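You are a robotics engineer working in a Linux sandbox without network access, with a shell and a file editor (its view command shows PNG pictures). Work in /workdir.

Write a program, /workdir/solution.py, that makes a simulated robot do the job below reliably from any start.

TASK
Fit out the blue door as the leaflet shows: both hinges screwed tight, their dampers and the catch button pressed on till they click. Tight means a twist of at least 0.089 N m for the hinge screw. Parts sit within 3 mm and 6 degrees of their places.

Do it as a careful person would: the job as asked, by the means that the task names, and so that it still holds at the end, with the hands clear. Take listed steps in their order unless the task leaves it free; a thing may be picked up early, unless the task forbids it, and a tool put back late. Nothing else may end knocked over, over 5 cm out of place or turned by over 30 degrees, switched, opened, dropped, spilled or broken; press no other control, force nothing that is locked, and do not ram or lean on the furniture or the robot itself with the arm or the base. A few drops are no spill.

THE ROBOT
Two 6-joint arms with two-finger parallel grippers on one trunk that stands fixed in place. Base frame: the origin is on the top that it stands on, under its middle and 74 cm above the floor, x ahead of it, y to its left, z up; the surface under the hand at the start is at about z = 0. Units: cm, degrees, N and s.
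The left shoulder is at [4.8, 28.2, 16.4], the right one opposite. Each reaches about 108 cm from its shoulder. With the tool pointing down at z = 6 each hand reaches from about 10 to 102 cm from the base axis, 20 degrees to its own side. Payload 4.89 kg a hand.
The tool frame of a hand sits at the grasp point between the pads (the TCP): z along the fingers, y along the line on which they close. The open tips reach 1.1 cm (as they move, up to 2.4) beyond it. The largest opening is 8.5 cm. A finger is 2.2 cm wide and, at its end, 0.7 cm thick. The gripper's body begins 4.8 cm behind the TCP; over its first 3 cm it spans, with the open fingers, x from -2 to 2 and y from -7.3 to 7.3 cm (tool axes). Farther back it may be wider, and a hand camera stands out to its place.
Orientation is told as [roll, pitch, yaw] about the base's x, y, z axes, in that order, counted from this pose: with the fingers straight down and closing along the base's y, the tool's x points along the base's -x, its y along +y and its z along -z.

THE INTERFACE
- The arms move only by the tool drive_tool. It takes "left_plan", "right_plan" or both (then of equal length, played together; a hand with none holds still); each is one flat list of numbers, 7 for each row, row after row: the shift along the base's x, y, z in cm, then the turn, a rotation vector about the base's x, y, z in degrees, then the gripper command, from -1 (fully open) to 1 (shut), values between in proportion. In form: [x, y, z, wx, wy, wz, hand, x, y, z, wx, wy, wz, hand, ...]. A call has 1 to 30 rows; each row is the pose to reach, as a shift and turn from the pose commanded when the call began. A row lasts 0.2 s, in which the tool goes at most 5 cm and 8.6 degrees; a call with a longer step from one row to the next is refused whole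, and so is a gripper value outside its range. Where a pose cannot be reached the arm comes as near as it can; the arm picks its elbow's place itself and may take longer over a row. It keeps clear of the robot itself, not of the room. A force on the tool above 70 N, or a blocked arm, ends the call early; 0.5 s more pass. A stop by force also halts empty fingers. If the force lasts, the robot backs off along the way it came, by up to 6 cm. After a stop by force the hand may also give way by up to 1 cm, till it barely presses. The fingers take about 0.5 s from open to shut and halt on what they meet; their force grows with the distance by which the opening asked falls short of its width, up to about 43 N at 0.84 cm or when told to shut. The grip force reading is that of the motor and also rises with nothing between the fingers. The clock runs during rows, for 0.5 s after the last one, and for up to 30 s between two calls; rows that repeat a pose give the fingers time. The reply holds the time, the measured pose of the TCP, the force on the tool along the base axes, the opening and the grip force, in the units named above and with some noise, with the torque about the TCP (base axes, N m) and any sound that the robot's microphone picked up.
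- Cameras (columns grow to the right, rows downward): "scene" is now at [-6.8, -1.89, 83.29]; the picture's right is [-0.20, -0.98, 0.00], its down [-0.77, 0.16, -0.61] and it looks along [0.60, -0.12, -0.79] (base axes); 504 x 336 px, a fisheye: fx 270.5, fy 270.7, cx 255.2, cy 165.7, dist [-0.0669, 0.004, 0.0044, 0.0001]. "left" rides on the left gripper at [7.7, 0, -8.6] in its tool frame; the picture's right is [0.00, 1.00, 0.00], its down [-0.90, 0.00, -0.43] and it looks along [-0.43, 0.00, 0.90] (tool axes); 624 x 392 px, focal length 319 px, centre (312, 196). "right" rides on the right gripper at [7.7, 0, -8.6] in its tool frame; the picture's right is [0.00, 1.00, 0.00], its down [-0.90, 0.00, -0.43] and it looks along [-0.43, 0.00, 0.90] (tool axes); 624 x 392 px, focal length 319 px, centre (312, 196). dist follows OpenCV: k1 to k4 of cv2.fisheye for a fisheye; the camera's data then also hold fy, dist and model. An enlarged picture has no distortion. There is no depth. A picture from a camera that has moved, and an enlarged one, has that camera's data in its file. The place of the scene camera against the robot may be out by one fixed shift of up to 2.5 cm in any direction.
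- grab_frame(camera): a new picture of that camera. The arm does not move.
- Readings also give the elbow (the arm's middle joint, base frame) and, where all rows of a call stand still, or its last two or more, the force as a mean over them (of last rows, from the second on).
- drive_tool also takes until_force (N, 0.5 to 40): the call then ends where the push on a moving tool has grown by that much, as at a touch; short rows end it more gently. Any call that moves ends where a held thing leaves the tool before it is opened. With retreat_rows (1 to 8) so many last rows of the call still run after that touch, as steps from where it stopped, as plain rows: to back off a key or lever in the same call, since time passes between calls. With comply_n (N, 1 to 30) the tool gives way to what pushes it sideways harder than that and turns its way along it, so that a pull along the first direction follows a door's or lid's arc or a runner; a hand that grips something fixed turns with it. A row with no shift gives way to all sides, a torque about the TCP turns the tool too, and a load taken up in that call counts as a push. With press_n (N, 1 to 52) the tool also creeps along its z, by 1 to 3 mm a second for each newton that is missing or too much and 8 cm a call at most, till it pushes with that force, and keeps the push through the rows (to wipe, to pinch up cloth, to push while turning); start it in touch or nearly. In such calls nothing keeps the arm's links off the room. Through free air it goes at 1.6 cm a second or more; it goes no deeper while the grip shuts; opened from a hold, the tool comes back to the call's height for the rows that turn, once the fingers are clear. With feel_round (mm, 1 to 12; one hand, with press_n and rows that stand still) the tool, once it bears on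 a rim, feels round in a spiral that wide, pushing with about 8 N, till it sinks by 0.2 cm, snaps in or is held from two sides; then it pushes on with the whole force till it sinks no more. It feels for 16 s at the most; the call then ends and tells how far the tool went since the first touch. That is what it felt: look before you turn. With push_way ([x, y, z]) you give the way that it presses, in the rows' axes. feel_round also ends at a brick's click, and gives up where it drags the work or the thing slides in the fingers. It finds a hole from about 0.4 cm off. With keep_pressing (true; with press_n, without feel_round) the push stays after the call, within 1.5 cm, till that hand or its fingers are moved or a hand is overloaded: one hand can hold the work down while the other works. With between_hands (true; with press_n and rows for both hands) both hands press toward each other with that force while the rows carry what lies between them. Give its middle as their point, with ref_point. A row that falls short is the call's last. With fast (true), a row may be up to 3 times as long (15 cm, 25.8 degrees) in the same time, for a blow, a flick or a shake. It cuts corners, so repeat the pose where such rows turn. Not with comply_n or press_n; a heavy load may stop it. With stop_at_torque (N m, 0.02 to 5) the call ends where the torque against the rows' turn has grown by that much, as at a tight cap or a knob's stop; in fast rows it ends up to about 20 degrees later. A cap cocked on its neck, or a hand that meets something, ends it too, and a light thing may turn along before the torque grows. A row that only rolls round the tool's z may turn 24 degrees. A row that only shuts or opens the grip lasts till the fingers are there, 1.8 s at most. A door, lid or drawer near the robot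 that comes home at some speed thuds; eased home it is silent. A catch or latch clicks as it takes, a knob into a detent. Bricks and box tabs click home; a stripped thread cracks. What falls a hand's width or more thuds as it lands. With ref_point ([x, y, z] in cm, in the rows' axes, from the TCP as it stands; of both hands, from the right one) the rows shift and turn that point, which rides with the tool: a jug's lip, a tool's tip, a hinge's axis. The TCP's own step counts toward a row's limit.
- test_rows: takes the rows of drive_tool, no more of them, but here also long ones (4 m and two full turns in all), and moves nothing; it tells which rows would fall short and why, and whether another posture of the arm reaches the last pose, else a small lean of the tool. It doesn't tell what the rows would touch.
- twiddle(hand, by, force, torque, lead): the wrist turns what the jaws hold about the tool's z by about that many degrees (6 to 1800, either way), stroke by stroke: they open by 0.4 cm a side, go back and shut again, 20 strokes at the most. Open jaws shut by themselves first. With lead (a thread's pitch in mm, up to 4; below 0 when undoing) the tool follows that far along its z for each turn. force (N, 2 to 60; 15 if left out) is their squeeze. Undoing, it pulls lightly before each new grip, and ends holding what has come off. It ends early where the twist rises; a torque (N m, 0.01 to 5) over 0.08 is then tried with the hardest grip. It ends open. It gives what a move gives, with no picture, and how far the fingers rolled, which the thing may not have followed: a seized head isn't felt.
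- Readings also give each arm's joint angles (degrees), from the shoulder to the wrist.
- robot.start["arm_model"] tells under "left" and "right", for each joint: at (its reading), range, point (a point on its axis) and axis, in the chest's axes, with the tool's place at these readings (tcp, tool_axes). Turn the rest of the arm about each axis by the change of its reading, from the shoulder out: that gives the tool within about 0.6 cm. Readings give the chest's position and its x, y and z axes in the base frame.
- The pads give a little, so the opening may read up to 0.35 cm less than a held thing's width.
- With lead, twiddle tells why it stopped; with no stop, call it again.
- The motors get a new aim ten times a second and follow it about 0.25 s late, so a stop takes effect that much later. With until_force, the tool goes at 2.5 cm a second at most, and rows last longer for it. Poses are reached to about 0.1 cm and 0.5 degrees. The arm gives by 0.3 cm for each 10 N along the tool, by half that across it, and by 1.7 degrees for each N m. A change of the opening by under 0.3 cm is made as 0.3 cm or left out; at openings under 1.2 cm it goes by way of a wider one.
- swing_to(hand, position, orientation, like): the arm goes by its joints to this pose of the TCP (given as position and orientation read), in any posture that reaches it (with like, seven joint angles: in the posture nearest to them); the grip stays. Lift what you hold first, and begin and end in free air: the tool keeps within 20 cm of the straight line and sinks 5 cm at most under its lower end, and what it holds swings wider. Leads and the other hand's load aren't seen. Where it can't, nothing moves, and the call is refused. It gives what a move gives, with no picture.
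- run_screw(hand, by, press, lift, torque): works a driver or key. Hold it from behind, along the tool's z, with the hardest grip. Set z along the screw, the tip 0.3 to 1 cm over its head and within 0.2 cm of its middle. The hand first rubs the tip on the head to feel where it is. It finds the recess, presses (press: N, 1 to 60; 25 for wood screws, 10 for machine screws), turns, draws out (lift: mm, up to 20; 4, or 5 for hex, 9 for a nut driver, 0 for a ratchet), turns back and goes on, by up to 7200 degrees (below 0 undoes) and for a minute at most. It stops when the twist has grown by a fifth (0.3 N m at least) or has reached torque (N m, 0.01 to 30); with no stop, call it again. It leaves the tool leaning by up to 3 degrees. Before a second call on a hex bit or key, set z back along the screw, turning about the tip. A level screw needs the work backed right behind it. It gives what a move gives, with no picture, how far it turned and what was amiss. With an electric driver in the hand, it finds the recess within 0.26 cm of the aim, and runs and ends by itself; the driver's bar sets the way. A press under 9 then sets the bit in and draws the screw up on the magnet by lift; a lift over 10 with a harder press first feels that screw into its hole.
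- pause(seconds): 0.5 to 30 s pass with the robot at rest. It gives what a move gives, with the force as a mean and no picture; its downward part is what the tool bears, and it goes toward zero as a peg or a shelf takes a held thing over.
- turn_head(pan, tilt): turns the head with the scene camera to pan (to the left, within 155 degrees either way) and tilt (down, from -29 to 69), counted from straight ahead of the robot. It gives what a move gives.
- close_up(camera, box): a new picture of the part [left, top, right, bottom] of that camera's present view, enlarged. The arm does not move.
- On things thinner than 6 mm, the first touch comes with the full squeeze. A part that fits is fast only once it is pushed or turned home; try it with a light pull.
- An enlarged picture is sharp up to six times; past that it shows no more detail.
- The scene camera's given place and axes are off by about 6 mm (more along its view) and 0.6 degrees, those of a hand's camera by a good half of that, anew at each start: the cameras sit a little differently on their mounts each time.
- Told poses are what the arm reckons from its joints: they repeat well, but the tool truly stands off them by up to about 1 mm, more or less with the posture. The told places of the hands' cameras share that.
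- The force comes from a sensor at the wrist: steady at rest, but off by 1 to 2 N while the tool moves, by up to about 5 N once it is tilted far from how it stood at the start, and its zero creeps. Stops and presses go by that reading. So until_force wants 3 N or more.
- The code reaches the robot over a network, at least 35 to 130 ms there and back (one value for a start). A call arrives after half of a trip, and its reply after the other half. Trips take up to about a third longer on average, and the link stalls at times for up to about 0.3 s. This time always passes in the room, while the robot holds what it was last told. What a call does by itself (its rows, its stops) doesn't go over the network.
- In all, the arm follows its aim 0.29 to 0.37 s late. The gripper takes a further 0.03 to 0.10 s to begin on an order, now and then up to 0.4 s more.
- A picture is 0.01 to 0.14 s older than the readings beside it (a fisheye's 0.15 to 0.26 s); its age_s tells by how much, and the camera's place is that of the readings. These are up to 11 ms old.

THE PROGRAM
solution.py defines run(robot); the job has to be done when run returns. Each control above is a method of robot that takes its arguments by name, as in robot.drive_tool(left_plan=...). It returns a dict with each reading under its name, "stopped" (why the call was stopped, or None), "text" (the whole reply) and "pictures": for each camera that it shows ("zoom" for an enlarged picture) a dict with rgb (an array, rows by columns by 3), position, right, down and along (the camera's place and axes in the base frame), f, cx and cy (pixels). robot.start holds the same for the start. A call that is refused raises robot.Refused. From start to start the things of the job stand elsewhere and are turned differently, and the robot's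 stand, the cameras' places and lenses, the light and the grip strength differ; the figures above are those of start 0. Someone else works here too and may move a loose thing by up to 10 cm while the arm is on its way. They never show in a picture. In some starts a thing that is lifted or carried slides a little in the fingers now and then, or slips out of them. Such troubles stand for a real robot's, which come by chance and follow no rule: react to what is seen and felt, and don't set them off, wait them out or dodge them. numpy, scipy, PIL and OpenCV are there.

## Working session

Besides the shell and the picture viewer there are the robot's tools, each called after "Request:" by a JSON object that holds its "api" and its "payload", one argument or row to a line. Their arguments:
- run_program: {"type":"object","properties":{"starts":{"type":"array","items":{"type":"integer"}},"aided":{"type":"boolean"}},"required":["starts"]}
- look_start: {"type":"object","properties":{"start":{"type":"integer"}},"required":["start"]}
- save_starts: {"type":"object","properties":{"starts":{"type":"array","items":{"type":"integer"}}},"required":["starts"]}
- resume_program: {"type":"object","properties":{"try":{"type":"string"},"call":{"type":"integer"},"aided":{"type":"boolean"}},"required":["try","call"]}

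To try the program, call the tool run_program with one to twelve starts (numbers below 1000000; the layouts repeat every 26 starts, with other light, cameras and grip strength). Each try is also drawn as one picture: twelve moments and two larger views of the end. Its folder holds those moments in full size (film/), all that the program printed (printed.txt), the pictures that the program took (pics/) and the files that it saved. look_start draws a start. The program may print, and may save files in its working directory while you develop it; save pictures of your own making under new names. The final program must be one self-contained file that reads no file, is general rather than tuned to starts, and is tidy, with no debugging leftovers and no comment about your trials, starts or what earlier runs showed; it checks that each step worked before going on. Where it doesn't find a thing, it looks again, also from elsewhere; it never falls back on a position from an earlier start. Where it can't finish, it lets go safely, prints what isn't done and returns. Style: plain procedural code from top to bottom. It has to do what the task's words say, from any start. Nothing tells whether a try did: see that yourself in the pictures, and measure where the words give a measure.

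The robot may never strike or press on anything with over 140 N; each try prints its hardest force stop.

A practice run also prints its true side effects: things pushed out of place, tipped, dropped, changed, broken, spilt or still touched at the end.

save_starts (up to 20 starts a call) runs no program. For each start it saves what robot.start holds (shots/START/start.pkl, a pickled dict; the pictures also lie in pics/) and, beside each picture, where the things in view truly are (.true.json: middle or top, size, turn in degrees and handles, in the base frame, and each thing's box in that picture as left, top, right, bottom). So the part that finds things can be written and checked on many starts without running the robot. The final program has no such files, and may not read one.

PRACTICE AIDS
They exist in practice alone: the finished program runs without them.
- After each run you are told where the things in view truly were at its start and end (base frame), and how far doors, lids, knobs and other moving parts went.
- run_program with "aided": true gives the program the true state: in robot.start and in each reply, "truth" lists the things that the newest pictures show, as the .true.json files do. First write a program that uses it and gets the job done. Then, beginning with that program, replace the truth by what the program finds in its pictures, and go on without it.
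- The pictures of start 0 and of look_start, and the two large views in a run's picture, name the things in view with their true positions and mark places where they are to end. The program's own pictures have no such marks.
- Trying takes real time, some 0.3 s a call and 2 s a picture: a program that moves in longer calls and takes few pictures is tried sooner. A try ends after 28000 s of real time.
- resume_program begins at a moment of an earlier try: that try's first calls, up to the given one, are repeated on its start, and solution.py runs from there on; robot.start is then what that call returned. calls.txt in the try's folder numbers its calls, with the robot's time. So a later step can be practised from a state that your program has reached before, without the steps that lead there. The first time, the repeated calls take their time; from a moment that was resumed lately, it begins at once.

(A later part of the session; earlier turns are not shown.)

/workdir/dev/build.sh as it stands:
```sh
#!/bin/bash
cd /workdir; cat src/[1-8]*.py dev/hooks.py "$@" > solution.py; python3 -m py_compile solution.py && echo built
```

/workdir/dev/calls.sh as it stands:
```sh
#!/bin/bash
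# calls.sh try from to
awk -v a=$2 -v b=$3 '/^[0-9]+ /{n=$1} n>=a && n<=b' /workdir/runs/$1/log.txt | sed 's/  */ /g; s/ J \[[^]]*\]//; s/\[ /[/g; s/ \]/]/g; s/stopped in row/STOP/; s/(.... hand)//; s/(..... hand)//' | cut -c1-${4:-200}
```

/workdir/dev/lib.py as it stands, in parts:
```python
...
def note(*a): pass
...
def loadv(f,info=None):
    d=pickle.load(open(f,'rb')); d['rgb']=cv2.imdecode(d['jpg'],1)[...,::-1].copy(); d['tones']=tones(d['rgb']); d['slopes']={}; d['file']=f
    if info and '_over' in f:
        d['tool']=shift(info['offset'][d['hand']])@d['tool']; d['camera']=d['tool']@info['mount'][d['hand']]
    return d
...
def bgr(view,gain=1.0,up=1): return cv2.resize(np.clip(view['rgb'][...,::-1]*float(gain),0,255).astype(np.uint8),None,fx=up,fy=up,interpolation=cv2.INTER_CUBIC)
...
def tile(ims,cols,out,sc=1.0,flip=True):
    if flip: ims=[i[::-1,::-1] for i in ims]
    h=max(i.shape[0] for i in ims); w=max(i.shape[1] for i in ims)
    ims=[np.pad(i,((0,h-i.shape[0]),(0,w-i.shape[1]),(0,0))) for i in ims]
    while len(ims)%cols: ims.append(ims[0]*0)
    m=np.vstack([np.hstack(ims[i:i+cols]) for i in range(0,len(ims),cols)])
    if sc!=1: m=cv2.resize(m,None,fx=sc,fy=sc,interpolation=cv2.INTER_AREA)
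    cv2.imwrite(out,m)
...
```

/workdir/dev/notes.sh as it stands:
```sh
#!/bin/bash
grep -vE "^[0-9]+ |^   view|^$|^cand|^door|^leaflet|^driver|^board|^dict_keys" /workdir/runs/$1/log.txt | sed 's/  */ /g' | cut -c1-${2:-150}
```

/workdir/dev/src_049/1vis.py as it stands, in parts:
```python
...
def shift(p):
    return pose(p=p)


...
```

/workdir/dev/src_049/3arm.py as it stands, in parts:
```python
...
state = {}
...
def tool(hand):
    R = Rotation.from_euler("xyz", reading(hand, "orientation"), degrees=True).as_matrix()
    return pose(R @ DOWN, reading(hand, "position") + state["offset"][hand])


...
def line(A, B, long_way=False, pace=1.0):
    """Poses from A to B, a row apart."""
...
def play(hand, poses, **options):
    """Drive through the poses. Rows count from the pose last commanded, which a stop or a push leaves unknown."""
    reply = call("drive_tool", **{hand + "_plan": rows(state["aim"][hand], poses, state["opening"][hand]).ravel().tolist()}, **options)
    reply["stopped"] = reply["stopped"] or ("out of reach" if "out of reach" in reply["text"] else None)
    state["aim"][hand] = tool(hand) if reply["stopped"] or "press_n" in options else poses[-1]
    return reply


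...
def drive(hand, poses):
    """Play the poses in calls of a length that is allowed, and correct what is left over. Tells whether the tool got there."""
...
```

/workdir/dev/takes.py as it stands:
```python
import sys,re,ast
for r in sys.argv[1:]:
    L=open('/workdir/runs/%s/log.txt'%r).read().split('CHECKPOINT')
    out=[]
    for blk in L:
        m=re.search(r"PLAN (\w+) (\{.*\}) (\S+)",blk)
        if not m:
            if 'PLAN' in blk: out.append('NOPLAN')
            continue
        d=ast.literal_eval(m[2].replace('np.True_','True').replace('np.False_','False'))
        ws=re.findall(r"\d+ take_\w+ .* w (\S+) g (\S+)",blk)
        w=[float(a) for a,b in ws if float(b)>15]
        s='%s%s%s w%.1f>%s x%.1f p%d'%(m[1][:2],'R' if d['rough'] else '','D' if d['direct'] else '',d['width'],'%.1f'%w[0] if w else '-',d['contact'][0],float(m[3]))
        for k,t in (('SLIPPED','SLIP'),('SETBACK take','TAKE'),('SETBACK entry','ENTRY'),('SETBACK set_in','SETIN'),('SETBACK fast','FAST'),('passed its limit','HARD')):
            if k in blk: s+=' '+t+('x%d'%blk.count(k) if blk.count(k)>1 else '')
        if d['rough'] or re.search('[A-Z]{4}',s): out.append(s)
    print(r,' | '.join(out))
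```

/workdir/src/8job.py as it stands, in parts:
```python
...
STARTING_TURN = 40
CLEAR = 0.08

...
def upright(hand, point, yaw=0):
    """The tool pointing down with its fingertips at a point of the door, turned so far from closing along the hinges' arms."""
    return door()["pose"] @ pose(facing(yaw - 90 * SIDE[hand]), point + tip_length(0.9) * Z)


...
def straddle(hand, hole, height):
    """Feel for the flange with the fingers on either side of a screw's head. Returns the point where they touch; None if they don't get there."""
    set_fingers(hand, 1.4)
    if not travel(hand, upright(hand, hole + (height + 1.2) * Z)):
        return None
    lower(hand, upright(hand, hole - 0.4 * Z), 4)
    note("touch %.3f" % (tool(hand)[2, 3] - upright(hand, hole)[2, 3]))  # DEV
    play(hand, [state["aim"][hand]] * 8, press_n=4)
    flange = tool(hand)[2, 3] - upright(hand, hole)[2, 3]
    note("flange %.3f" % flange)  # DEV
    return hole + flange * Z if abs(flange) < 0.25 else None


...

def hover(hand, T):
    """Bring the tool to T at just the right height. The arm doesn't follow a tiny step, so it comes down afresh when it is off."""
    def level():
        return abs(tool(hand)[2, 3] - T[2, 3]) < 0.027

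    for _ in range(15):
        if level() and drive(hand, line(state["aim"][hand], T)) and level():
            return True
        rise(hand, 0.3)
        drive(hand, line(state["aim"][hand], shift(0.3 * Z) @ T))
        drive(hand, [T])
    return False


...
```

```bash
cd /workdir; dev/calls.sh 050_start122 1050 1082 150 | grep -v view | sed 's/o \[[^,]*,[^,]*, /o /' | grep -E "g [34]|STOP"; python3 - <<'E'
import re
p='/workdir/src/8job.py'; s=open(p).read()
def cut(name,new):
    global s
    m=re.search(r'^def %s\(.*?(?=^(def |# -----|[A-Z_]+ = ))'%name,s,re.S|re.M)
    s=s[:m.start()]+new.lstrip('\n')+'\n\n'+s[m.end():]
cut('hover','''
def hover(hand, T):
    """Bring the tool to T at just the right height. The arm doesn't follow a tiny step, so it comes down from higher up."""
    for _ in range(8):
        up = shift(0.3 * Z) @ state["aim"][hand]
        drive(hand, [up] + line(up, shift(0.3 * Z) @ T))
        state["aim"][hand] = shift((tool(hand) - state["aim"][hand])[2, 3] * Z) @ state["aim"][hand]
        if drive(hand, [T]) and abs(tool(hand)[2, 3] - T[2, 3]) < 0.025:
            return True
    return False
''')
s=s.replace('CLEAR = 0.08','CLEAR = 0.085')
s=s.replace('''    play(hand, [state["aim"][hand]] * 8, press_n=4)
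    flange =''','''    flange =''').replace('''    note("touch %.3f" % (tool(hand)[2, 3] - upright(hand, hole)[2, 3]))  # DEV
''','')
open(p,'w').write(s)
E
grep -E "^touch|^flange" runs/050_start122/log.txt | awk '{printf "%s ", $2}'
```

```text
1050 tighten r t 1645.3 n 3 p [37.46 6.04 4.43] o 121.8] F [-0.3, 0.6, -0.8] Tq [-0.13, 0.06, 0.02] w 0.89 g 40.8 | 
1051 tighten r t 1648.2 n 6 p [37.47 6.04 4.41] o 52.0] F [0.3, 0.5, -0.6] Tq [-0.16, 0.01, 0.04] w 0.89 g 40.6 | 
1064 tighten r t 1669.7 n 3 p [37.46 6.09 4.44] o 121.6] F [-0.2, 0.5, -0.5] Tq [-0.09, 0.07, 0.01] w 0.89 g 40.7 | 
1065 tighten r t 1670.6 n 9 {'stop_at_torque': 0.092} p [37.46 6.09 4.43] o 120.7] F [0.0, 1.4, -0.8] Tq [-0.18, 0.05, -0.03] w 0.89 g 41.0
1068 tighten r t 1675.3 n 3 p [37.45 6.09 4.42] o 122.1] F [0.4, 1.1, -0.6] Tq [-0.15, 0.07, 0.01] w 0.89 g 40.7 | 
1069 tighten r t 1677.3 n 6 p [37.42 6.01 4.41] o 52.4] F [0.3, 0.9, -0.8] Tq [-0.11, 0.06, 0.09] w 0.89 g 40.5 | 
1078 tighten r t 1692.2 n 3 p [37.44 6.06 4.46] o 122.0] F [2.0, 1.6, -0.3] Tq [-0.1, 0.11, 0.01] w 0.89 g 40.8 | 
1079 tighten r t 1694.2 n 6 p [37.43 6.05 4.43] o 52.4] F [0.9, 0.9, -1.1] Tq [-0.12, 0.11, 0.11] w 0.89 g 40.6 | 
-0.072 -0.092 -0.082 -0.082 -0.082 -0.082 -0.082 -0.092 -0.111 -0.121 -0.101 -0.111 -0.072 -0.082 -0.062 -0.072 -0.082 -0.082 -0.082 -0.082 -0.111 -0.111 -0.121 -0.131 
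```

```bash
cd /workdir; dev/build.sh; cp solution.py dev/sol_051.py
```

```text
built
```

Request:
{"api": "run_program", "payload": {
  "starts": [134,135,140,142,143,144,145,147,149,152,153,154]
}}

```text
start 134: the program ran to its end; ended at 1832 s after 1167 calls; force stops 0; side effects: none; picture: runs/051_start134/film.png
truly, at the start (base frame, cm): top-box door middle [28.6, -0.1, 0.9], turned -91.0 degrees; concealed hinge middle [26.6, 41.8, 1.2], turned 84.0 degrees; concealed hinge middle [24.1, 21.8, 2.1], turned -72.0 degrees; soft-close damper middle [39.8, 30.2, 1.9], turned 50.0 degrees; soft-close damper middle [35.1, 23.6, 1.9], turned -13.0 degrees; hinge leaflet middle [57.9, 41.4, 13.3], turned -90.0 degrees; hinge parts board middle [31.5, 29.1, 1.1], turned -90.0 degrees
truly, at the end (base frame, cm): top-box door middle [28.5, 0.0, 0.9], turned -91.0 degrees; concealed hinge middle [41.0, 8.3, 2.1], turned -91.0 degrees; concealed hinge middle [40.8, -8.7, 2.1], turned -91.0 degrees; hinge screw middle [37.7, 5.8, 1.6], turned -61.0 degrees; hinge screw middle [37.6, -6.0, 1.6], turned -118.0 degrees; hinge screw middle [37.5, -11.2, 1.6], turned 169.0 degrees; soft-close damper middle [42.4, 8.3, 3.7], turned -90.0 degrees; soft-close damper middle [42.1, -8.7, 3.7], turned -90.0 degrees; catch button middle [19.3, 0.1, 1.8], turned 145.0 degrees; hinge leaflet middle [57.9, 41.4, 13.3], turned -90.0 degrees; stubby screwdriver middle [25.0, -31.0, 2.6], turned -90.0 degrees; screw parts board middle [31.0, -29.5, 1.0], turned -90.0 degrees; hinge parts board middle [31.5, 29.1, 1.1], turned -90.0 degrees
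hinge done 288.6
hinge done 335.0
screw done 412.2
screw done 482.8
screw done 542.6
screw done 649.2
tightening done 882.0
tightening done 1109.1
tightening done 1331.5
tightening done 1548.7
damper done 1621.6
damper done 1696.6
button done 1826.9
The door is fitted out.

start 135: the program ran to its end; ended at 2117 s after 1436 calls; force stops 1, the hardest at 70 N; side effects: none; picture: runs/051_start135/film.png
truly, at the start (base frame, cm): top-box door middle [36.0, 5.0, 0.9], turned -90.0 degrees; concealed hinge middle [31.2, 27.5, 1.9], turned -35.0 degrees; hinge screw middle [52.9, -22.6, 0.3], turned 12.0 degrees; soft-close damper middle [45.3, 25.4, 1.9], turned 17.0 degrees; catch button middle [39.5, -23.2, 1.9], turned 154.0 degrees; hinge leaflet middle [61.7, 44.2, 13.3], turned -88.0 degrees; hinge parts board middle [36.0, 34.5, 1.1], turned -90.0 degrees; screw parts board middle [36.0, -24.5, 1.0], turned -90.0 degrees; stubby screwdriver middle [30.0, -26.0, 2.6], turned -90.0 degrees
truly, at the end (base frame, cm): top-box door middle [36.0, 4.9, 0.9], turned -91.0 degrees; concealed hinge middle [48.6, 13.4, 2.1], turned -89.0 degrees; concealed hinge middle [48.3, -3.8, 2.1], turned -91.0 degrees; hinge screw middle [45.1, -6.3, 1.6], turned -113.0 degrees; hinge screw middle [45.1, -1.1, 1.6], turned 120.0 degrees; soft-close damper middle [49.7, -3.8, 3.7], turned -91.0 degrees; soft-close damper middle [49.9, 13.4, 3.7], turned -89.0 degrees; catch button middle [26.8, 5.0, 1.8], turned 64.0 degrees; hinge leaflet middle [61.7, 44.2, 13.3], turned -88.0 degrees; hinge parts board middle [36.0, 34.5, 1.1], turned -90.0 degrees; stubby screwdriver middle [30.0, -26.0, 2.6], turned -90.0 degrees
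hinge done 259.0
hinge done 306.8
screw done 380.2
screw done 444.5
screw done 500.1
screw done 601.9
tightening done 1110.6
tightening done 1347.7
tightening done 1597.5
tightening done 1863.2
damper done 1948.9
damper done 2022.7
button done 2111.9
The door is fitted out.

start 140: the program ran to its end; ended at 2051 s after 1314 calls; force stops 2, the hardest at 71 N; side effects: none; picture: runs/051_start140/film.png
truly, at the start (base frame, cm): top-box door middle [34.6, -5.9, 0.9], turned -87.0 degrees; concealed hinge middle [32.2, 38.6, 1.2], turned 15.0 degrees; concealed hinge middle [30.4, 17.1, 2.0], turned 28.0 degrees; hinge screw middle [54.6, -19.9, 0.3], turned 66.0 degrees; soft-close damper middle [38.9, 26.8, 1.9], turned -143.0 degrees; soft-close damper middle [40.0, 18.1, 1.9], turned 48.0 degrees; hinge leaflet middle [61.4, 32.8, 13.3], turned -88.0 degrees; hinge parts board middle [36.0, 24.5, 1.1], turned -90.0 degrees; screw parts board middle [36.0, -34.5, 1.0], turned -90.0 degrees; stubby screwdriver middle [30.0, -36.0, 2.6], turned -90.0 degrees
truly, at the end (base frame, cm): top-box door middle [34.6, -6.2, 0.9], turned -87.0 degrees; concealed hinge middle [46.7, 2.8, 2.1], turned -88.0 degrees; concealed hinge middle [47.6, -14.1, 2.1], turned -87.0 degrees; hinge screw middle [44.1, -11.6, 1.6], turned 167.0 degrees; hinge screw middle [43.3, 5.3, 1.6], turned 161.0 degrees; hinge screw middle [44.4, -16.8, 1.6], turned -18.0 degrees; soft-close damper middle [48.9, -14.1, 3.7], turned -87.0 degrees; soft-close damper middle [48.0, 2.9, 3.7], turned -89.0 degrees; catch button middle [25.4, -6.7, 1.8], turned 0.0 degrees; stubby screwdriver middle [30.0, -36.0, 2.6], turned -90.0 degrees; screw parts board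 middle [36.0, -34.5, 1.0], turned -90.0 degrees; hinge leaflet middle [61.4, 32.8, 13.3], turned -88.0 degrees
hinge done 244.4
hinge done 296.4
screw done 431.8
screw done 551.1
screw done 646.8
screw done 741.4
tightening done 967.5
tightening done 1155.8
tightening done 1553.4
tightening done 1812.4
damper done 1889.4
damper done 1956.9
button done 2046.9
The door is fitted out.

start 142: the program ran to its end; ended at 1765 s after 1300 calls; force stops 0; side effects: none; picture: runs/051_start142/film.png
truly, at the start (base frame, cm): top-box door middle [31.0, 0.0, 0.9], turned -90.0 degrees; concealed hinge middle [27.6, 37.3, 1.9], turned 44.0 degrees; concealed hinge middle [34.2, 23.8, 1.9], turned 118.0 degrees; hinge screw middle [50.9, -28.0, 0.3], turned -39.0 degrees; soft-close damper middle [44.8, 31.4, 1.4], turned -7.0 degrees; soft-close damper middle [23.1, 17.7, 1.0], turned -87.0 degrees; hinge leaflet middle [58.0, 39.8, 13.3], turned -92.0 degrees; screw parts board middle [30.0, -32.9, 1.0], turned -98.0 degrees; hinge parts board middle [30.7, 30.7, 1.1], turned -88.0 degrees; stubby screwdriver middle [23.8, -33.6, 2.6], turned -98.0 degrees
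truly, at the end (base frame, cm): top-box door middle [31.1, 0.0, 0.9], turned -90.0 degrees; concealed hinge middle [43.6, -9.1, 2.1], turned -104.0 degrees; concealed hinge middle [43.6, 8.5, 2.1], turned -90.0 degrees; hinge screw middle [38.0, -16.8, 0.4], turned 139.0 degrees; hinge screw middle [26.7, -6.0, 2.7], turned 16.0 degrees; soft-close damper middle [44.8, 31.4, 1.4], turned -7.0 degrees; soft-close damper middle [23.1, 17.7, 1.0], turned -87.0 degrees; catch button middle [29.9, -26.2, 1.9], turned 119.0 degrees; hinge leaflet middle [58.0, 39.8, 13.3], turned -92.0 degrees; stubby screwdriver middle [23.8, -33.6, 2.6], turned -98.0 degrees; screw parts board middle [30.0, -32.9, 1.0], turned -98.0 degrees; hinge parts board middle [30.7, 30.7, 1.1], turned -88.0 degrees
hinge done 270.7
hinge done 336.6
screw done 423.2
screw done 493.5
Not done: screw, screw, tightening, tightening, tightening, tightening, damper, damper, button

start 143: the program ran to its end; ended at 2456 s after 1484 calls; force stops 0; side effects: none; picture: runs/051_start143/film.png
truly, at the start (base frame, cm): top-box door middle [31.2, 9.9, 0.9], turned -91.0 degrees; concealed hinge middle [24.6, 32.6, 2.0], turned 40.0 degrees; hinge screw middle [54.8, -4.0, 0.3], turned 24.0 degrees; soft-close damper middle [42.7, 35.2, 1.9], turned 20.0 degrees; soft-close damper middle [35.2, 31.9, 1.9], turned 64.0 degrees; hinge leaflet middle [58.3, 52.7, 13.3], turned -89.0 degrees; screw parts board middle [31.0, -19.5, 1.0], turned -90.0 degrees; stubby screwdriver middle [25.0, -21.0, 2.6], turned -90.0 degrees
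truly, at the end (base frame, cm): top-box door middle [31.1, 10.1, 0.9], turned -92.0 degrees; concealed hinge middle [43.9, 18.2, 2.1], turned -92.0 degrees; concealed hinge middle [43.4, 1.2, 2.1], turned -92.0 degrees; soft-close damper middle [45.3, 18.2, 3.7], turned -92.0 degrees; soft-close damper middle [44.7, 1.1, 3.7], turned -92.0 degrees; catch button middle [21.9, 10.4, 1.8], turned -73.0 degrees; hinge leaflet middle [58.3, 52.7, 13.3], turned -89.0 degrees; hinge parts board middle [30.2, 39.0, 1.1], turned -95.0 degrees
hinge done 286.4
hinge done 342.3
screw done 494.4
screw done 632.1
screw done 834.1
screw done 887.7
tightening done 1143.1
tightening done 1391.0
tightening done 1919.7
tightening done 2194.1
damper done 2275.8
damper done 2357.3
button done 2450.3
The door is fitted out.

start 144: the program ran to its end; ended at 2539 s after 1553 calls; force stops 0; side effects: none; picture: runs/051_start144/film.png
truly, at the start (base frame, cm): top-box door middle [36.1, 5.5, 0.9], turned -88.0 degrees; concealed hinge middle [27.6, 47.9, 1.2], turned -44.0 degrees; concealed hinge middle [30.5, 29.6, 2.4], turned -83.0 degrees; hinge screw middle [47.7, -17.1, 1.2], turned -18.0 degrees; soft-close damper middle [38.5, 36.7, 1.9], turned -76.0 degrees; soft-close damper middle [45.3, 26.5, 1.9], turned 180.0 degrees; hinge leaflet middle [61.3, 41.4, 13.3], turned -88.0 degrees; hinge parts board middle [34.7, 35.0, 1.1], turned -83.0 degrees; screw parts board middle [36.0, -24.5, 1.0], turned -90.0 degrees; stubby screwdriver middle [30.0, -26.0, 2.6], turned -90.0 degrees
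truly, at the end (base frame, cm): top-box door middle [36.4, 5.5, 0.9], turned -87.0 degrees; concealed hinge middle [49.3, -2.4, 2.1], turned -87.0 degrees; concealed hinge middle [48.5, 14.5, 2.1], turned -89.0 degrees; hinge screw middle [46.1, -5.1, 1.6], turned 161.0 degrees; hinge screw middle [45.9, 0.1, 1.6], turned -158.0 degrees; hinge screw middle [45.3, 11.8, 1.6], turned -57.0 degrees; soft-close damper middle [49.8, 14.5, 3.7], turned -88.0 degrees; soft-close damper middle [50.6, -2.3, 3.7], turned -87.0 degrees; catch button middle [27.2, 5.1, 1.8], turned 14.0 degrees; hinge leaflet middle [61.3, 41.4, 13.3], turned -88.0 degrees; hinge parts board middle [34.7, 35.0, 1.1], turned -83.0 degrees; stubby screwdriver middle [30.0, -26.0, 2.6], turned -90.0 degrees
hinge done 343.3
hinge done 676.7
screw done 815.6
screw done 939.1
screw done 999.0
screw done 1117.5
tightening done 1339.4
tightening done 1590.0
tightening done 1884.2
tightening done 2266.7
damper done 2338.9
damper done 2409.3
button done 2533.5
The door is fitted out.

start 145: the program ran to its end; ended at 1890 s after 1252 calls; force stops 0; side effects: none; picture: runs/051_start145/film.png
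truly, at the start (base frame, cm): top-box door middle [31.0, 0.0, 0.9], turned -90.0 degrees; concealed hinge middle [26.5, 37.5, 2.2], turned 114.0 degrees; concealed hinge middle [25.6, 27.5, 2.4], turned -92.0 degrees; hinge screw middle [39.9, -16.5, 0.4], turned 89.0 degrees; hinge screw middle [55.4, -19.7, 0.3], turned 169.0 degrees; hinge screw middle [38.9, -39.3, 1.2], turned 168.0 degrees; soft-close damper middle [35.5, 33.3, 1.9], turned -78.0 degrees; soft-close damper middle [35.6, 20.5, 1.8], turned 146.0 degrees; catch button middle [39.1, -22.4, 1.9], turned -133.0 degrees; hinge leaflet middle [57.1, 43.9, 13.3], turned -87.0 degrees; screw parts board middle [31.3, -31.0, 1.0], turned -91.0 degrees; stubby screwdriver middle [25.3, -32.4, 2.6], turned -91.0 degrees; hinge parts board middle [30.6, 32.1, 1.1], turned -92.0 degrees
truly, at the end (base frame, cm): top-box door middle [31.0, 0.1, 0.9], turned -90.0 degrees; concealed hinge middle [43.5, 8.7, 2.1], turned -89.0 degrees; concealed hinge middle [43.5, -8.4, 2.1], turned -90.0 degrees; hinge screw middle [40.2, -5.8, 1.6], turned 174.0 degrees; hinge screw middle [40.2, 6.0, 1.6], turned -52.0 degrees; hinge screw middle [40.2, -11.0, 1.6], turned -19.0 degrees; soft-close damper middle [44.8, -8.4, 3.7], turned -90.0 degrees; soft-close damper middle [44.8, 8.7, 3.7], turned -89.0 degrees; catch button middle [21.8, 0.1, 1.8], turned 138.0 degrees; hinge leaflet middle [57.1, 43.9, 13.3], turned -87.0 degrees; stubby screwdriver middle [25.3, -32.4, 2.6], turned -91.0 degrees; hinge parts board middle [30.6, 32.1, 1.1], turned -92.0 degrees; screw parts board middle [31.3, -31.0, 1.0], turned -91.0 degrees
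hinge done 242.0
hinge done 288.7
screw done 517.2
screw done 586.1
screw done 639.2
screw done 688.7
tightening done 976.5
tightening done 1180.6
tightening done 1406.2
tightening done 1621.7
damper done 1703.5
damper done 1771.1
button done 1885.5
The door is fitted out.

start 147: the program ran to its end; ended at 2044 s after 1268 calls; force stops 0; side effects: none; picture: runs/051_start147/film.png
truly, at the start (base frame, cm): top-box door middle [33.0, 5.7, 0.9], turned -91.0 degrees; concealed hinge middle [38.1, 47.0, 1.2], turned -91.0 degrees; concealed hinge middle [31.3, 33.5, 1.9], turned -94.0 degrees; hinge screw middle [50.0, -18.5, 0.3], turned -36.0 degrees; soft-close damper middle [48.5, 25.7, 1.9], turned -165.0 degrees; soft-close damper middle [39.2, 23.7, 1.4], turned 98.0 degrees; hinge leaflet middle [62.1, 48.7, 13.3], turned -89.0 degrees; hinge parts board middle [36.0, 34.5, 1.1], turned -90.0 degrees; screw parts board middle [35.6, -26.0, 1.0], turned -90.0 degrees; stubby screwdriver middle [29.6, -27.5, 2.6], turned -90.0 degrees
truly, at the end (base frame, cm): top-box door middle [32.9, 5.8, 0.9], turned -91.0 degrees; concealed hinge middle [45.5, 14.2, 2.1], turned -89.0 degrees; concealed hinge middle [45.3, -2.8, 2.1], turned -89.0 degrees; soft-close damper middle [46.9, 14.2, 3.7], turned -89.0 degrees; soft-close damper middle [46.6, -2.8, 3.7], turned -90.0 degrees; catch button middle [23.7, 5.9, 1.8], turned 76.0 degrees; hinge leaflet middle [62.1, 48.7, 13.3], turned -89.0 degrees; hinge parts board middle [36.0, 34.5, 1.1], turned -90.0 degrees; stubby screwdriver middle [29.6, -27.5, 2.6], turned -90.0 degrees; screw parts board middle [35.6, -26.0, 1.0], turned -90.0 degrees
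hinge done 256.0
hinge done 303.4
screw done 419.3
screw done 543.5
screw done 667.8
screw done 789.3
tightening done 1019.5
tightening done 1266.5
tightening done 1516.9
tightening done 1746.0
damper done 1823.5
damper done 1944.8
button done 2038.6
The door is fitted out.

start 149: the program ran to its end; ended at 2187 s after 1373 calls; force stops 0; side effects: none; picture: runs/051_start149/film.png
truly, at the start (base frame, cm): top-box door middle [31.0, 0.0, 0.9], turned -90.0 degrees; concealed hinge middle [30.8, 40.4, 1.2], turned -143.0 degrees; concealed hinge middle [23.1, 23.2, 2.4], turned -15.0 degrees; hinge screw middle [57.2, -25.1, 0.4], turned 17.0 degrees; soft-close damper middle [50.4, 14.1, 1.0], turned 163.0 degrees; soft-close damper middle [32.6, 26.3, 1.9], turned -178.0 degrees; hinge leaflet middle [58.8, 40.8, 13.3], turned -90.0 degrees; screw parts board middle [31.0, -29.5, 1.0], turned -90.0 degrees; hinge parts board middle [31.0, 29.5, 1.1], turned -90.0 degrees; stubby screwdriver middle [25.0, -31.0, 2.6], turned -90.0 degrees
truly, at the end (base frame, cm): top-box door middle [31.0, -0.1, 0.9], turned -90.0 degrees; concealed hinge middle [43.5, 8.3, 2.1], turned -90.0 degrees; concealed hinge middle [43.4, -8.7, 2.1], turned -91.0 degrees; hinge screw middle [40.2, -6.0, 1.6], turned 160.0 degrees; hinge screw middle [40.2, -11.2, 1.6], turned -27.0 degrees; hinge screw middle [40.3, 5.8, 1.6], turned -55.0 degrees; soft-close damper middle [44.8, 8.3, 3.7], turned -90.0 degrees; soft-close damper middle [44.7, -8.7, 3.7], turned -91.0 degrees; catch button middle [21.8, 0.0, 1.8], turned -63.0 degrees; hinge leaflet middle [58.8, 40.8, 13.3], turned -90.0 degrees; stubby screwdriver middle [25.0, -31.0,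 2.6], turned -90.0 degrees; screw parts board middle [31.0, -29.5, 1.0], turned -90.0 degrees; hinge parts board middle [31.0, 29.5, 1.1], turned -90.0 degrees
hinge done 269.0
hinge done 319.6
screw done 440.4
screw done 555.6
screw done 652.6
screw done 870.4
tightening done 1092.0
tightening done 1324.6
tightening done 1546.7
tightening done 1753.8
damper done 2017.3
damper done 2087.9
button done 2182.0
The door is fitted out.

start 152: the program ran to its end; ended at 2388 s after 1516 calls; force stops 0; side effects: none; picture: runs/051_start152/film.png
truly, at the start (base frame, cm): top-box door middle [36.0, -5.0, 0.9], turned -90.0 degrees; concealed hinge middle [38.9, 38.3, 1.3], turned 3.0 degrees; concealed hinge middle [25.3, 15.4, 1.7], turned 90.0 degrees; hinge screw middle [57.1, -24.0, 0.4], turned -44.0 degrees; soft-close damper middle [48.0, 24.2, 1.9], turned 130.0 degrees; soft-close damper middle [40.0, 16.7, 1.9], turned 93.0 degrees; hinge leaflet middle [62.5, 36.2, 13.3], turned -88.0 degrees; screw parts board middle [36.0, -34.5, 1.0], turned -90.0 degrees; stubby screwdriver middle [30.0, -36.0, 2.6], turned -90.0 degrees; hinge parts board middle [36.0, 24.5, 1.1], turned -90.0 degrees
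truly, at the end (base frame, cm): top-box door middle [36.3, -5.1, 0.9], turned -91.0 degrees; concealed hinge middle [48.9, 3.2, 2.1], turned -91.0 degrees; concealed hinge middle [48.7, -13.7, 2.1], turned -90.0 degrees; hinge screw middle [45.4, -11.1, 1.6], turned 127.0 degrees; hinge screw middle [45.4, -16.3, 1.6], turned -55.0 degrees; hinge screw middle [45.6, 5.9, 1.6], turned 163.0 degrees; hinge screw middle [45.6, 0.7, 1.6], turned 178.0 degrees; soft-close damper middle [50.1, -13.7, 3.7], turned -90.0 degrees; soft-close damper middle [50.2, 3.2, 3.7], turned -91.0 degrees; catch button middle [27.1, -5.0, 1.8], turned -95.0 degrees; stubby screwdriver middle [30.0, -36.0, 2.6], turned -90.0 degrees; screw parts board middle [36.0, -34.5, 1.0], turned -90.0 degrees; hinge leaflet middle [63.1, 36.3, 13.3], turned -86.0 degrees
hinge done 249.8
hinge done 304.4
screw done 455.9
screw done 806.6
screw done 875.7
screw done 930.8
tightening done 1183.7
tightening done 1492.3
tightening done 1757.6
tightening done 2039.1
damper done 2122.9
damper done 2203.2
button done 2383.8
The door is fitted out.

start 153: the program ran to its end; ended at 2472 s after 1696 calls; force stops 1, the hardest at 70 N; side effects: none; picture: runs/051_start153/film.png
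truly, at the start (base frame, cm): top-box door middle [31.7, -11.0, 0.9], turned -90.0 degrees; concealed hinge middle [34.0, 23.9, 1.9], turned -143.0 degrees; concealed hinge middle [32.0, 13.4, 2.4], turned -82.0 degrees; hinge screw middle [50.5, -41.0, 0.4], turned 79.0 degrees; soft-close damper middle [49.2, 24.0, 1.4], turned -148.0 degrees; soft-close damper middle [45.2, 10.0, 1.9], turned -147.0 degrees; hinge leaflet middle [62.7, 28.0, 13.3], turned -90.0 degrees; hinge parts board middle [36.1, 18.9, 1.1], turned -82.0 degrees; screw parts board middle [35.2, -40.0, 1.0], turned -88.0 degrees
truly, at the end (base frame, cm): top-box door middle [31.8, -11.2, 0.9], turned -90.0 degrees; concealed hinge middle [44.3, -19.7, 2.1], turned -90.0 degrees; concealed hinge middle [44.3, -2.7, 2.1], turned -90.0 degrees; hinge screw middle [41.0, -17.1, 1.6], turned 13.0 degrees; hinge screw middle [41.1, -5.3, 1.6], turned -82.0 degrees; hinge screw middle [41.0, -22.3, 1.6], turned 159.0 degrees; soft-close damper middle [45.6, -19.7, 3.7], turned -90.0 degrees; soft-close damper middle [45.6, -2.7, 3.7], turned -90.0 degrees; catch button middle [22.6, -11.1, 1.8], turned -172.0 degrees; stubby screwdriver middle [29.3, -41.7, 2.6], turned -88.0 degrees; screw parts board middle [35.2, -40.0, 1.0], turned -88.0 degrees
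hinge done 238.6
hinge done 286.7
screw done 407.8
screw done 740.0
screw done 844.4
screw done 1164.1
tightening done 1385.2
tightening done 1658.4
tightening done 1902.0
tightening done 2185.0
damper done 2262.4
damper done 2376.2
button done 2467.9
The door is fitted out.

start 154: the program ran to its end; ended at 2009 s after 1227 calls; force stops 0; side effects: none; picture: runs/051_start154/film.png
truly, at the start (base frame, cm): top-box door middle [36.1, 3.5, 0.9], turned -90.0 degrees; concealed hinge middle [28.2, 32.9, 2.2], turned 75.0 degrees; hinge screw middle [54.9, -15.8, 0.3], turned -150.0 degrees; soft-close damper middle [41.8, 38.6, 1.9], turned -99.0 degrees; soft-close damper middle [41.3, 32.6, 1.9], turned -165.0 degrees; hinge leaflet middle [62.6, 44.1, 13.3], turned -88.0 degrees; screw parts board middle [35.1, -25.8, 1.0], turned -97.0 degrees; stubby screwdriver middle [28.9, -26.5, 2.6], turned -97.0 degrees; hinge parts board middle [34.0, 35.0, 1.1], turned -99.0 degrees
truly, at the end (base frame, cm): top-box door middle [36.1, 3.4, 0.9], turned -90.0 degrees; concealed hinge middle [48.6, -5.2, 2.1], turned -90.0 degrees; concealed hinge middle [48.7, 11.9, 2.1], turned -89.0 degrees; hinge screw middle [45.2, -7.8, 1.6], turned -21.0 degrees; hinge screw middle [45.4, 9.2, 1.6], turned -61.0 degrees; hinge screw middle [45.3, -2.6, 1.6], turned 119.0 degrees; soft-close damper middle [50.0, 11.9, 3.7], turned -89.0 degrees; soft-close damper middle [49.9, -5.2, 3.7], turned -90.0 degrees; catch button middle [26.9, 3.5, 1.8], turned -23.0 degrees; hinge leaflet middle [62.6, 44.1, 13.3], turned -88.0 degrees; hinge parts board middle [34.0, 35.0, 1.1], turned -99.0 degrees; stubby screwdriver middle [28.9, -26.5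, 2.6], turned -97.0 degrees; screw parts board middle [35.1, -25.8, 1.0], turned -97.0 degrees
hinge done 359.3
hinge done 410.4
screw done 494.0
screw done 572.0
screw done 660.6
screw done 772.9
tightening done 1034.9
tightening done 1287.8
tightening done 1517.4
tightening done 1757.5
damper done 1837.5
damper done 1911.1
button done 2004.3
The door is fitted out.
```

```bash
cd /workdir; python3 dev/takes.py $(ls runs | grep -E '^051'); grep -H "passed its limit" runs/051*/log.txt | sed 's/  */ /g; s/ J \[[^]]*\]//; s/runs.051_//; s/.log.txt//' | cut -c1-200; dev/notes.sh 051_start142 150 | sed -n '/CHECKPOINT .* screw/,$p' | grep -vE "^NOREACH" | sed "s/'contact.*'width'/w/; s/'up.*'rough'/r/" | sed -n '16,100p'
```

```text
051_start134 scR w1.7>0.4 x-0.9 p0
051_start135 scR w1.4>0.9 x-0.3 p0
051_start140 scR w1.0>0.9 x-0.3 p0
051_start142 hiD w1.4>1.5 x-0.0 p10 ENTRY | scD w0.9>0.9 x-0.8 p60 ENTRYx5 SETIN | scD w0.9>0.9 x0.0 p0 ENTRYx4 SETIN | scD w0.9>0.9 x0.0 p2 SLIP ENTRY | scD w0.9>0.9 x-0.8 p60 SLIP ENTRYx5 SETIN | scD w0.9>0.9 x-0.8 p50 SLIP ENTRYx5 SETIN | scD w0.9>0.9 x-0.0 p0 ENTRYx5 SETIN | scD w0.9>0.0 x0.0 p20 TAKE | scD w0.9>0.9 x-0.8 p60 ENTRYx5 SETIN | scD w0.9>0.9 x-0.0 p2 SLIP ENTRYx5 | scD w0.9>0.9 x-0.8 p60 ENTRYx5 SETIN
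051_start143 sc w0.9>0.9 x0.0 p0 SLIP
051_start144 hiD w1.4>1.5 x0.0 p20 SETIN | hiD w1.4>1.5 x-0.0 p16 SETIN | hiD w1.4>- x0.0 p11 TAKE | hiD w1.4>1.5 x0.0 p11 SETIN | hiD w1.4>1.5 x-0.0 p10 SETIN | hiD w1.4>- x-0.0 p10 TAKE | scD w0.9>0.9 x-0.8 p55 SETIN | buD w2.0>1.9 x-0.0 p0 ENTRYx4
051_start145 scD w0.9>0.9 x-0.8 p50 SETIN | scD w0.9>0.9 x0.0 p2 SLIP | buD w2.0>2.0 x-0.0 p0 ENTRYx2
051_start147 scD w0.9>- x-0.8 p60 TAKE | scR w1.7>0.4 x-0.9 p0 | scR w1.7>0.4 x-0.9 p0 | scD w0.9>0.9 x-0.8 p60 ENTRY | daR w3.9>3.9 x0.0 p0
051_start149 scR w1.7>0.4 x-0.5 p0 SLIP TAKE | scR w1.7>0.4 x0.5 p0 | daD w2.3>2.3 x0.0 p1 SLIP ENTRY | daR w3.9>3.9 x-0.0 p0 | daR w3.9>3.9 x-0.3 p55
051_start152 scD w0.9>0.9 x-0.8 p45 SETIN | scD w0.9>0.9 x-0.8 p45 SETIN | scD w0.9>0.9 x-0.8 p60 SLIP | scD w0.9>0.9 x-0.8 p60 SLIP ENTRY | buD w2.0>- x-0.0 p0 TAKE
051_start153 scD w0.9>0.9 x-0.8 p60 SLIP | scR w1.7>1.7 x0.5 p0 SLIP | scR w1.7>0.4 x-0.9 p0 HARDx2 | scR w1.7>1.7 x-0.6 p0 | scR w1.7>0.0 x-1.1 p0 TAKE | scR w1.7>0.4 x-1.1 p0 | daR w3.9>3.9 x0.0 p1
051_start154 hiD w1.4>1.5 x-0.0 p20 SLIP TAKE | scD w0.9>0.9 x-0.8 p60 ENTRYx2 | scR w1.7>0.4 x0.5 p0
start135:685 tighten r t 946.5 n 6 p [45.25 16.09 4.77] o [0.2, -0.2, 125.2] F [0.9, -0.5, 0.5] Tq [0.07, 0.1, -0.01] w 0.0 g 37.0 | stopped in row 1 (right hand): the force on the tool passed its lim
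start140:896 tighten r t 1422.8 n 6 p [ 44.07 -11.52 4.82] o [0.0, 0.0, 122.0] F [-0.2, 0.6, 0.3] Tq [-0.12, -0.05, -0.01] w 0.0 g 38.9 | stopped in row 3 (right hand): the force on the tool passed it
start140:924 tighten r t 1465.1 n 6 p [ 44.06 -11.51 4.84] o [-0.2, 0.2, 123.6] F [-0.5, 0.7, 0.1] Tq [-0.13, -0.08, -0.02] w 0.0 g 34.6 | stopped in row 3 (right hand): the force on the tool passed i
start153:474 take_screw r t 614.5 n 3 p [ 46.96 -34.78 3.82] o [-0.2, 0.1, -177.3] F [-0.9, -1.2, 0.2] Tq [0.14, -0.12, -0.01] w 1.44 g 0.1 | stopped in row 2 (right hand): the force on the tool passe
wide [0.007 0.031] yaw 0.43 share 0.91
track door [ 0.022 -0.021 -0.022] [0.03, 0.0] share 0.50
load screw [-0.007 0.001 -0.001] [-0.364 1.16 0.632] share 0.72 plain 0.72
entry [0. 0. 0.] [ 0.002 -0.007 0.033]
pull 7.3
CHECKPOINT 348 screw real 697 cpu 89
located screw [ 39.037 -23.944 1.257] from [ 38.999 -23.968 1.257] tilt 79.0 share 0.44
track screw board [ 0.003 0.023 -0.071] [] share 0.38
PLAN screw {'cost': -1.55, w: 0.88, 'opening': 1.88, r: False, 'gap': 0.57, 'hand': 'r
hover [0.043 0.034 0. ] 0.3 share 0.46
CHECKPOINT 370 screw real 792 cpu 109
located screw [26.68 -6.2 2.157] from [26.646 -6.11 2.128] tilt 79.0 share 0.35
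track door [0. 0. 0.] [0.03, 0.0] share 0.00
PLAN screw {'cost': -0.03, w: 0.88, 'opening': 1.88, r: False, 'gap': 0.33, 'hand': 
hover [-0.021 -0.064 0. ] 1.2 share 0.69
wide [0.019 0.029] yaw 0.46 share 0.84
track door [-0.005 -0.016 -0. ] [0.03, -1.13] share 0.32
load screw [ 0.015 -0.017 -0. ] [-2.258 2.19 -1.045] share 0.58 plain 0.58
entry [0. 0. 0.] [-0.01 0.094 0.263]
SETBACK entry
wide [-0.03 -0.065] yaw 0.27 share 0.87
track door [0.017 0.059 0.025] [0.03, -0.82] share 0.40
load screw [-0.001 0.015 -0.001] [ 2.83 -0.258 0.231] share 0.68 plain 0.68
entry [0.08 0. 0. ] [-0.012 0.062 0.293]
SETBACK entry
wide [0.028 0. ] yaw 0.40 share 0.84
track door [ 0.002 -0.009 0.002] [0.03, -0.96] share 0.29
load screw [ 0.005 -0. -0. ] [-0. 0.702 -0.103] share 0.61 plain 0.61
entry [-0.08 -0. -0. ] [ 0.017 -0.055 0.275]
SETBACK entry
wide [-0.063 -0.037] yaw 0.33 share 0.93
track door [0.02 0.043 0.017] [0.03, -0.57] share 0.39
load screw [-0.004 -0.001 -0. ] [-0.15 -1.263 0.144] share 0.70 plain 0.70
entry [0.15 0. 0. ] [ 0.005 -0.007 0.293]
SETBACK entry
wide [0.045 0.02 ] yaw 0.48 share 0.85
track door [ 0.003 -0.01 0.009] [0.03, -1.07] share 0.31
load screw [ 0.006 0.001 -0. ] [-0.219 -0.369 0.221] share 0.64 plain 0.64
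entry [-0.15 -0. -0. ] [-0.045 -0.003 0.292]
SETBACK entry
SETBACK set_in
CHECKPOINT 439 screw real 972 cpu 126
located screw [26.794 -6.021 2.76 ] from [26.774 -6.103 2.757] tilt 0.0 share 0.55
track door [0. 0. 0.] [0.03, -1.07] share 0.00
PLAN screw {'cost': -1.62, w: 0.88, 'opening': 1.88, r: False, 'gap': 0.6, 'hand': 'r
hover [-0.024 0.018 0. ] 0.1 share 0.68
wide [-0.007 0.033] yaw 0.54 share 0.78
track door [-0.005 -0.015 -0.042] [0.03, -0.6] share 0.26
load screw [ 0.003 0.003 -0. ] [2.266 1.348 0.46 ] share 0.57 plain 0.56
entry [0. 0. 0.] [0.027 0.004 0.28 ]
SETBACK entry
wide [ 0.003 -0.013] yaw 0.47 share 0.77
track door [-0.003 -0.002 -0.04 ] [0.03, -0.58] share 0.26
load screw [-0.003 -0.008 -0. ] [-0.316 0.242 0.121] share 0.58 plain 0.58
entry [0.08 0. 0. ] [0.009 0.007 0.282]
SETBACK entry
wide [0.002 0.015] yaw 0.51 share 0.77
track door [-0.007 -0.004 -0.047] [0.03, -0.58] share 0.25
wide [-0.02 0.023] yaw 0.53 share 0.78
track door [-0.005 -0.017 -0.044] [0.03, -0.96] share 0.27
load screw [-0.016 -0.004 0. ] [-1.174 -0.308 0.888] share 0.60 plain 0.60
entry [0.15 0. 0. ] [0.012 0.026 0.25 ]
SETBACK entry
wide [ 0.025 -0.015] yaw 0.55 share 0.79
track door [-0.008 -0.01 -0.048] [0.03, -0.82] share 0.25
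load screw [-0.002 0.012 -0. ] [ 1.685 -0.026 0.949] share 0.59 plain 0.58
entry [-0.15 -0. -0. ] [-0.014 -0.001 0.262]
SETBACK entry
SETBACK set_in
CHECKPOINT 542 screw real 1182 cpu 150
located screw [26.763 -6.206 2.711] from [26.749 -6.146 2.732] tilt 2.0 share 0.43
track door [0. 0. 0.] [0.03, -0.82] share 0.00
PLAN screw {'cost': -1.62, w: 0.88, 'opening': 1.88, r: False, 'gap': 0.6, 'hand': '
hover [ 0.02 -0.009 0. ] 0.1 share 0.60
wide [0.005 0.032] yaw 0.56 share 0.78
track door [-0.009 -0.019 -0.045] [0.03, -0.82] share 0.24
wide [-0.05 0.034] yaw 0.52 share 0.78
track door [-0.003 -0.017 -0.038] [0.03, -0.2] share 0.26
load screw [-0.005 0.003 -0. ] [1.862 1.443 0.697] share 0.55 plain 0.54
entry [0.08 0. 0. ] [ 0.016 -0.025 0.253]
SETBACK entry
SLIPPED OUT
CHECKPOINT 614 screw real 1329 cpu 171
located screw [41.225 -6.462 1.53 ] from [42. -5.8 2.5] tilt 26.0 share 0.22
located screw [ 40.657 -25.24 1.257] from [ 40.8 -24.8 1.2] tilt 79.0 share 0.30
```

```bash
cd /workdir; dev/notes.sh 051_start142 150 | sed -n '/CHECKPOINT .* hinge/,/CHECKPOINT .* screw/p' | sed "s/'contact.*'width'/w/; s/'up.*'rough'/r/" | tail -22;  cat > /tmp/a.py <<'E'
exec(open('/workdir/dev/lib.py').read())
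r='/workdir/runs/051_start142/'
fs=sorted(glob.glob(r+'v*check_hinge.pkl'))[-4:]
ss=sorted(glob.glob(r+'v*set_screw.pkl'))
fs=[fs[0],fs[3]]+[ss[1],ss[4],ss[6],ss[7]]
print([f[-20:] for f in fs])
tile([bgr(loadv(f),1.3) for f in fs],3,'/tmp/m.png',0.8)
E
OMP_NUM_THREADS=1 python3 /tmp/a.py
```

```text
CHECKPOINT 212 fast real 277 cpu 30
wide [ 0.009 -0.01 ] yaw 0.02 share 0.82
track door [ 0.001 0.009 -0.005] [] share 0.62
measured hinge [ 0.021 -0.006 0.015] [-0.219 0.195 0.147] share 0.68
CHECKPOINT 224 hinge real 292 cpu 31
located hinge [27.589 37.275 1.919] from [27.59 37.267 1.93 ] tilt 18.0 share 0.71
PLAN hinge {'cost': -1.33, w: 1.4, 'opening': 2.4, r: False, 'gap': 0.52, 'hand': 'le
hover [ 0.016 -0.021 0. ] 0.2 share 0.73
wide [0.003 0.02 ] yaw -0.05 share 0.93
track door [ 0.006 -0.012 0.001] [0.0] share 0.73
load hinge [-0.007 -0.026 0.001] [-0.188 -0.055 0.445] share 0.74 plain 0.74
entry [0. 0. 0.] [-0.057 -0. 0.367]
SETBACK entry
wide [-0.004 -0.006] yaw -0.06 share 0.93
track door [ 0.005 -0.015 0.001] [0.0] share 0.77
load hinge [ 0.265 -0.012 0.133] [0.225 0.107 0.105] share 0.60 plain 0.53
entry [0.08 0. 0. ] [-0.068 -0.042 0.084]
CHECKPOINT 262 fast real 382 cpu 38
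wide [-0.366 0.314] yaw 0.07 share 0.76
track door [ 0.386 -0.286 -0.03 ] [0.0] share 0.49
measured hinge [ 0.07 -0.024 0.038] [-0.203 -0.281 -0.079] share 0.67
CHECKPOINT 272 screw real 391 cpu 38
['v079_check_hinge.pkl', 'v082_check_hinge.pkl', '2/v091_set_screw.pkl', '2/v098_set_screw.pkl', '2/v108_set_screw.pkl', '2/v109_set_screw.pkl']
```

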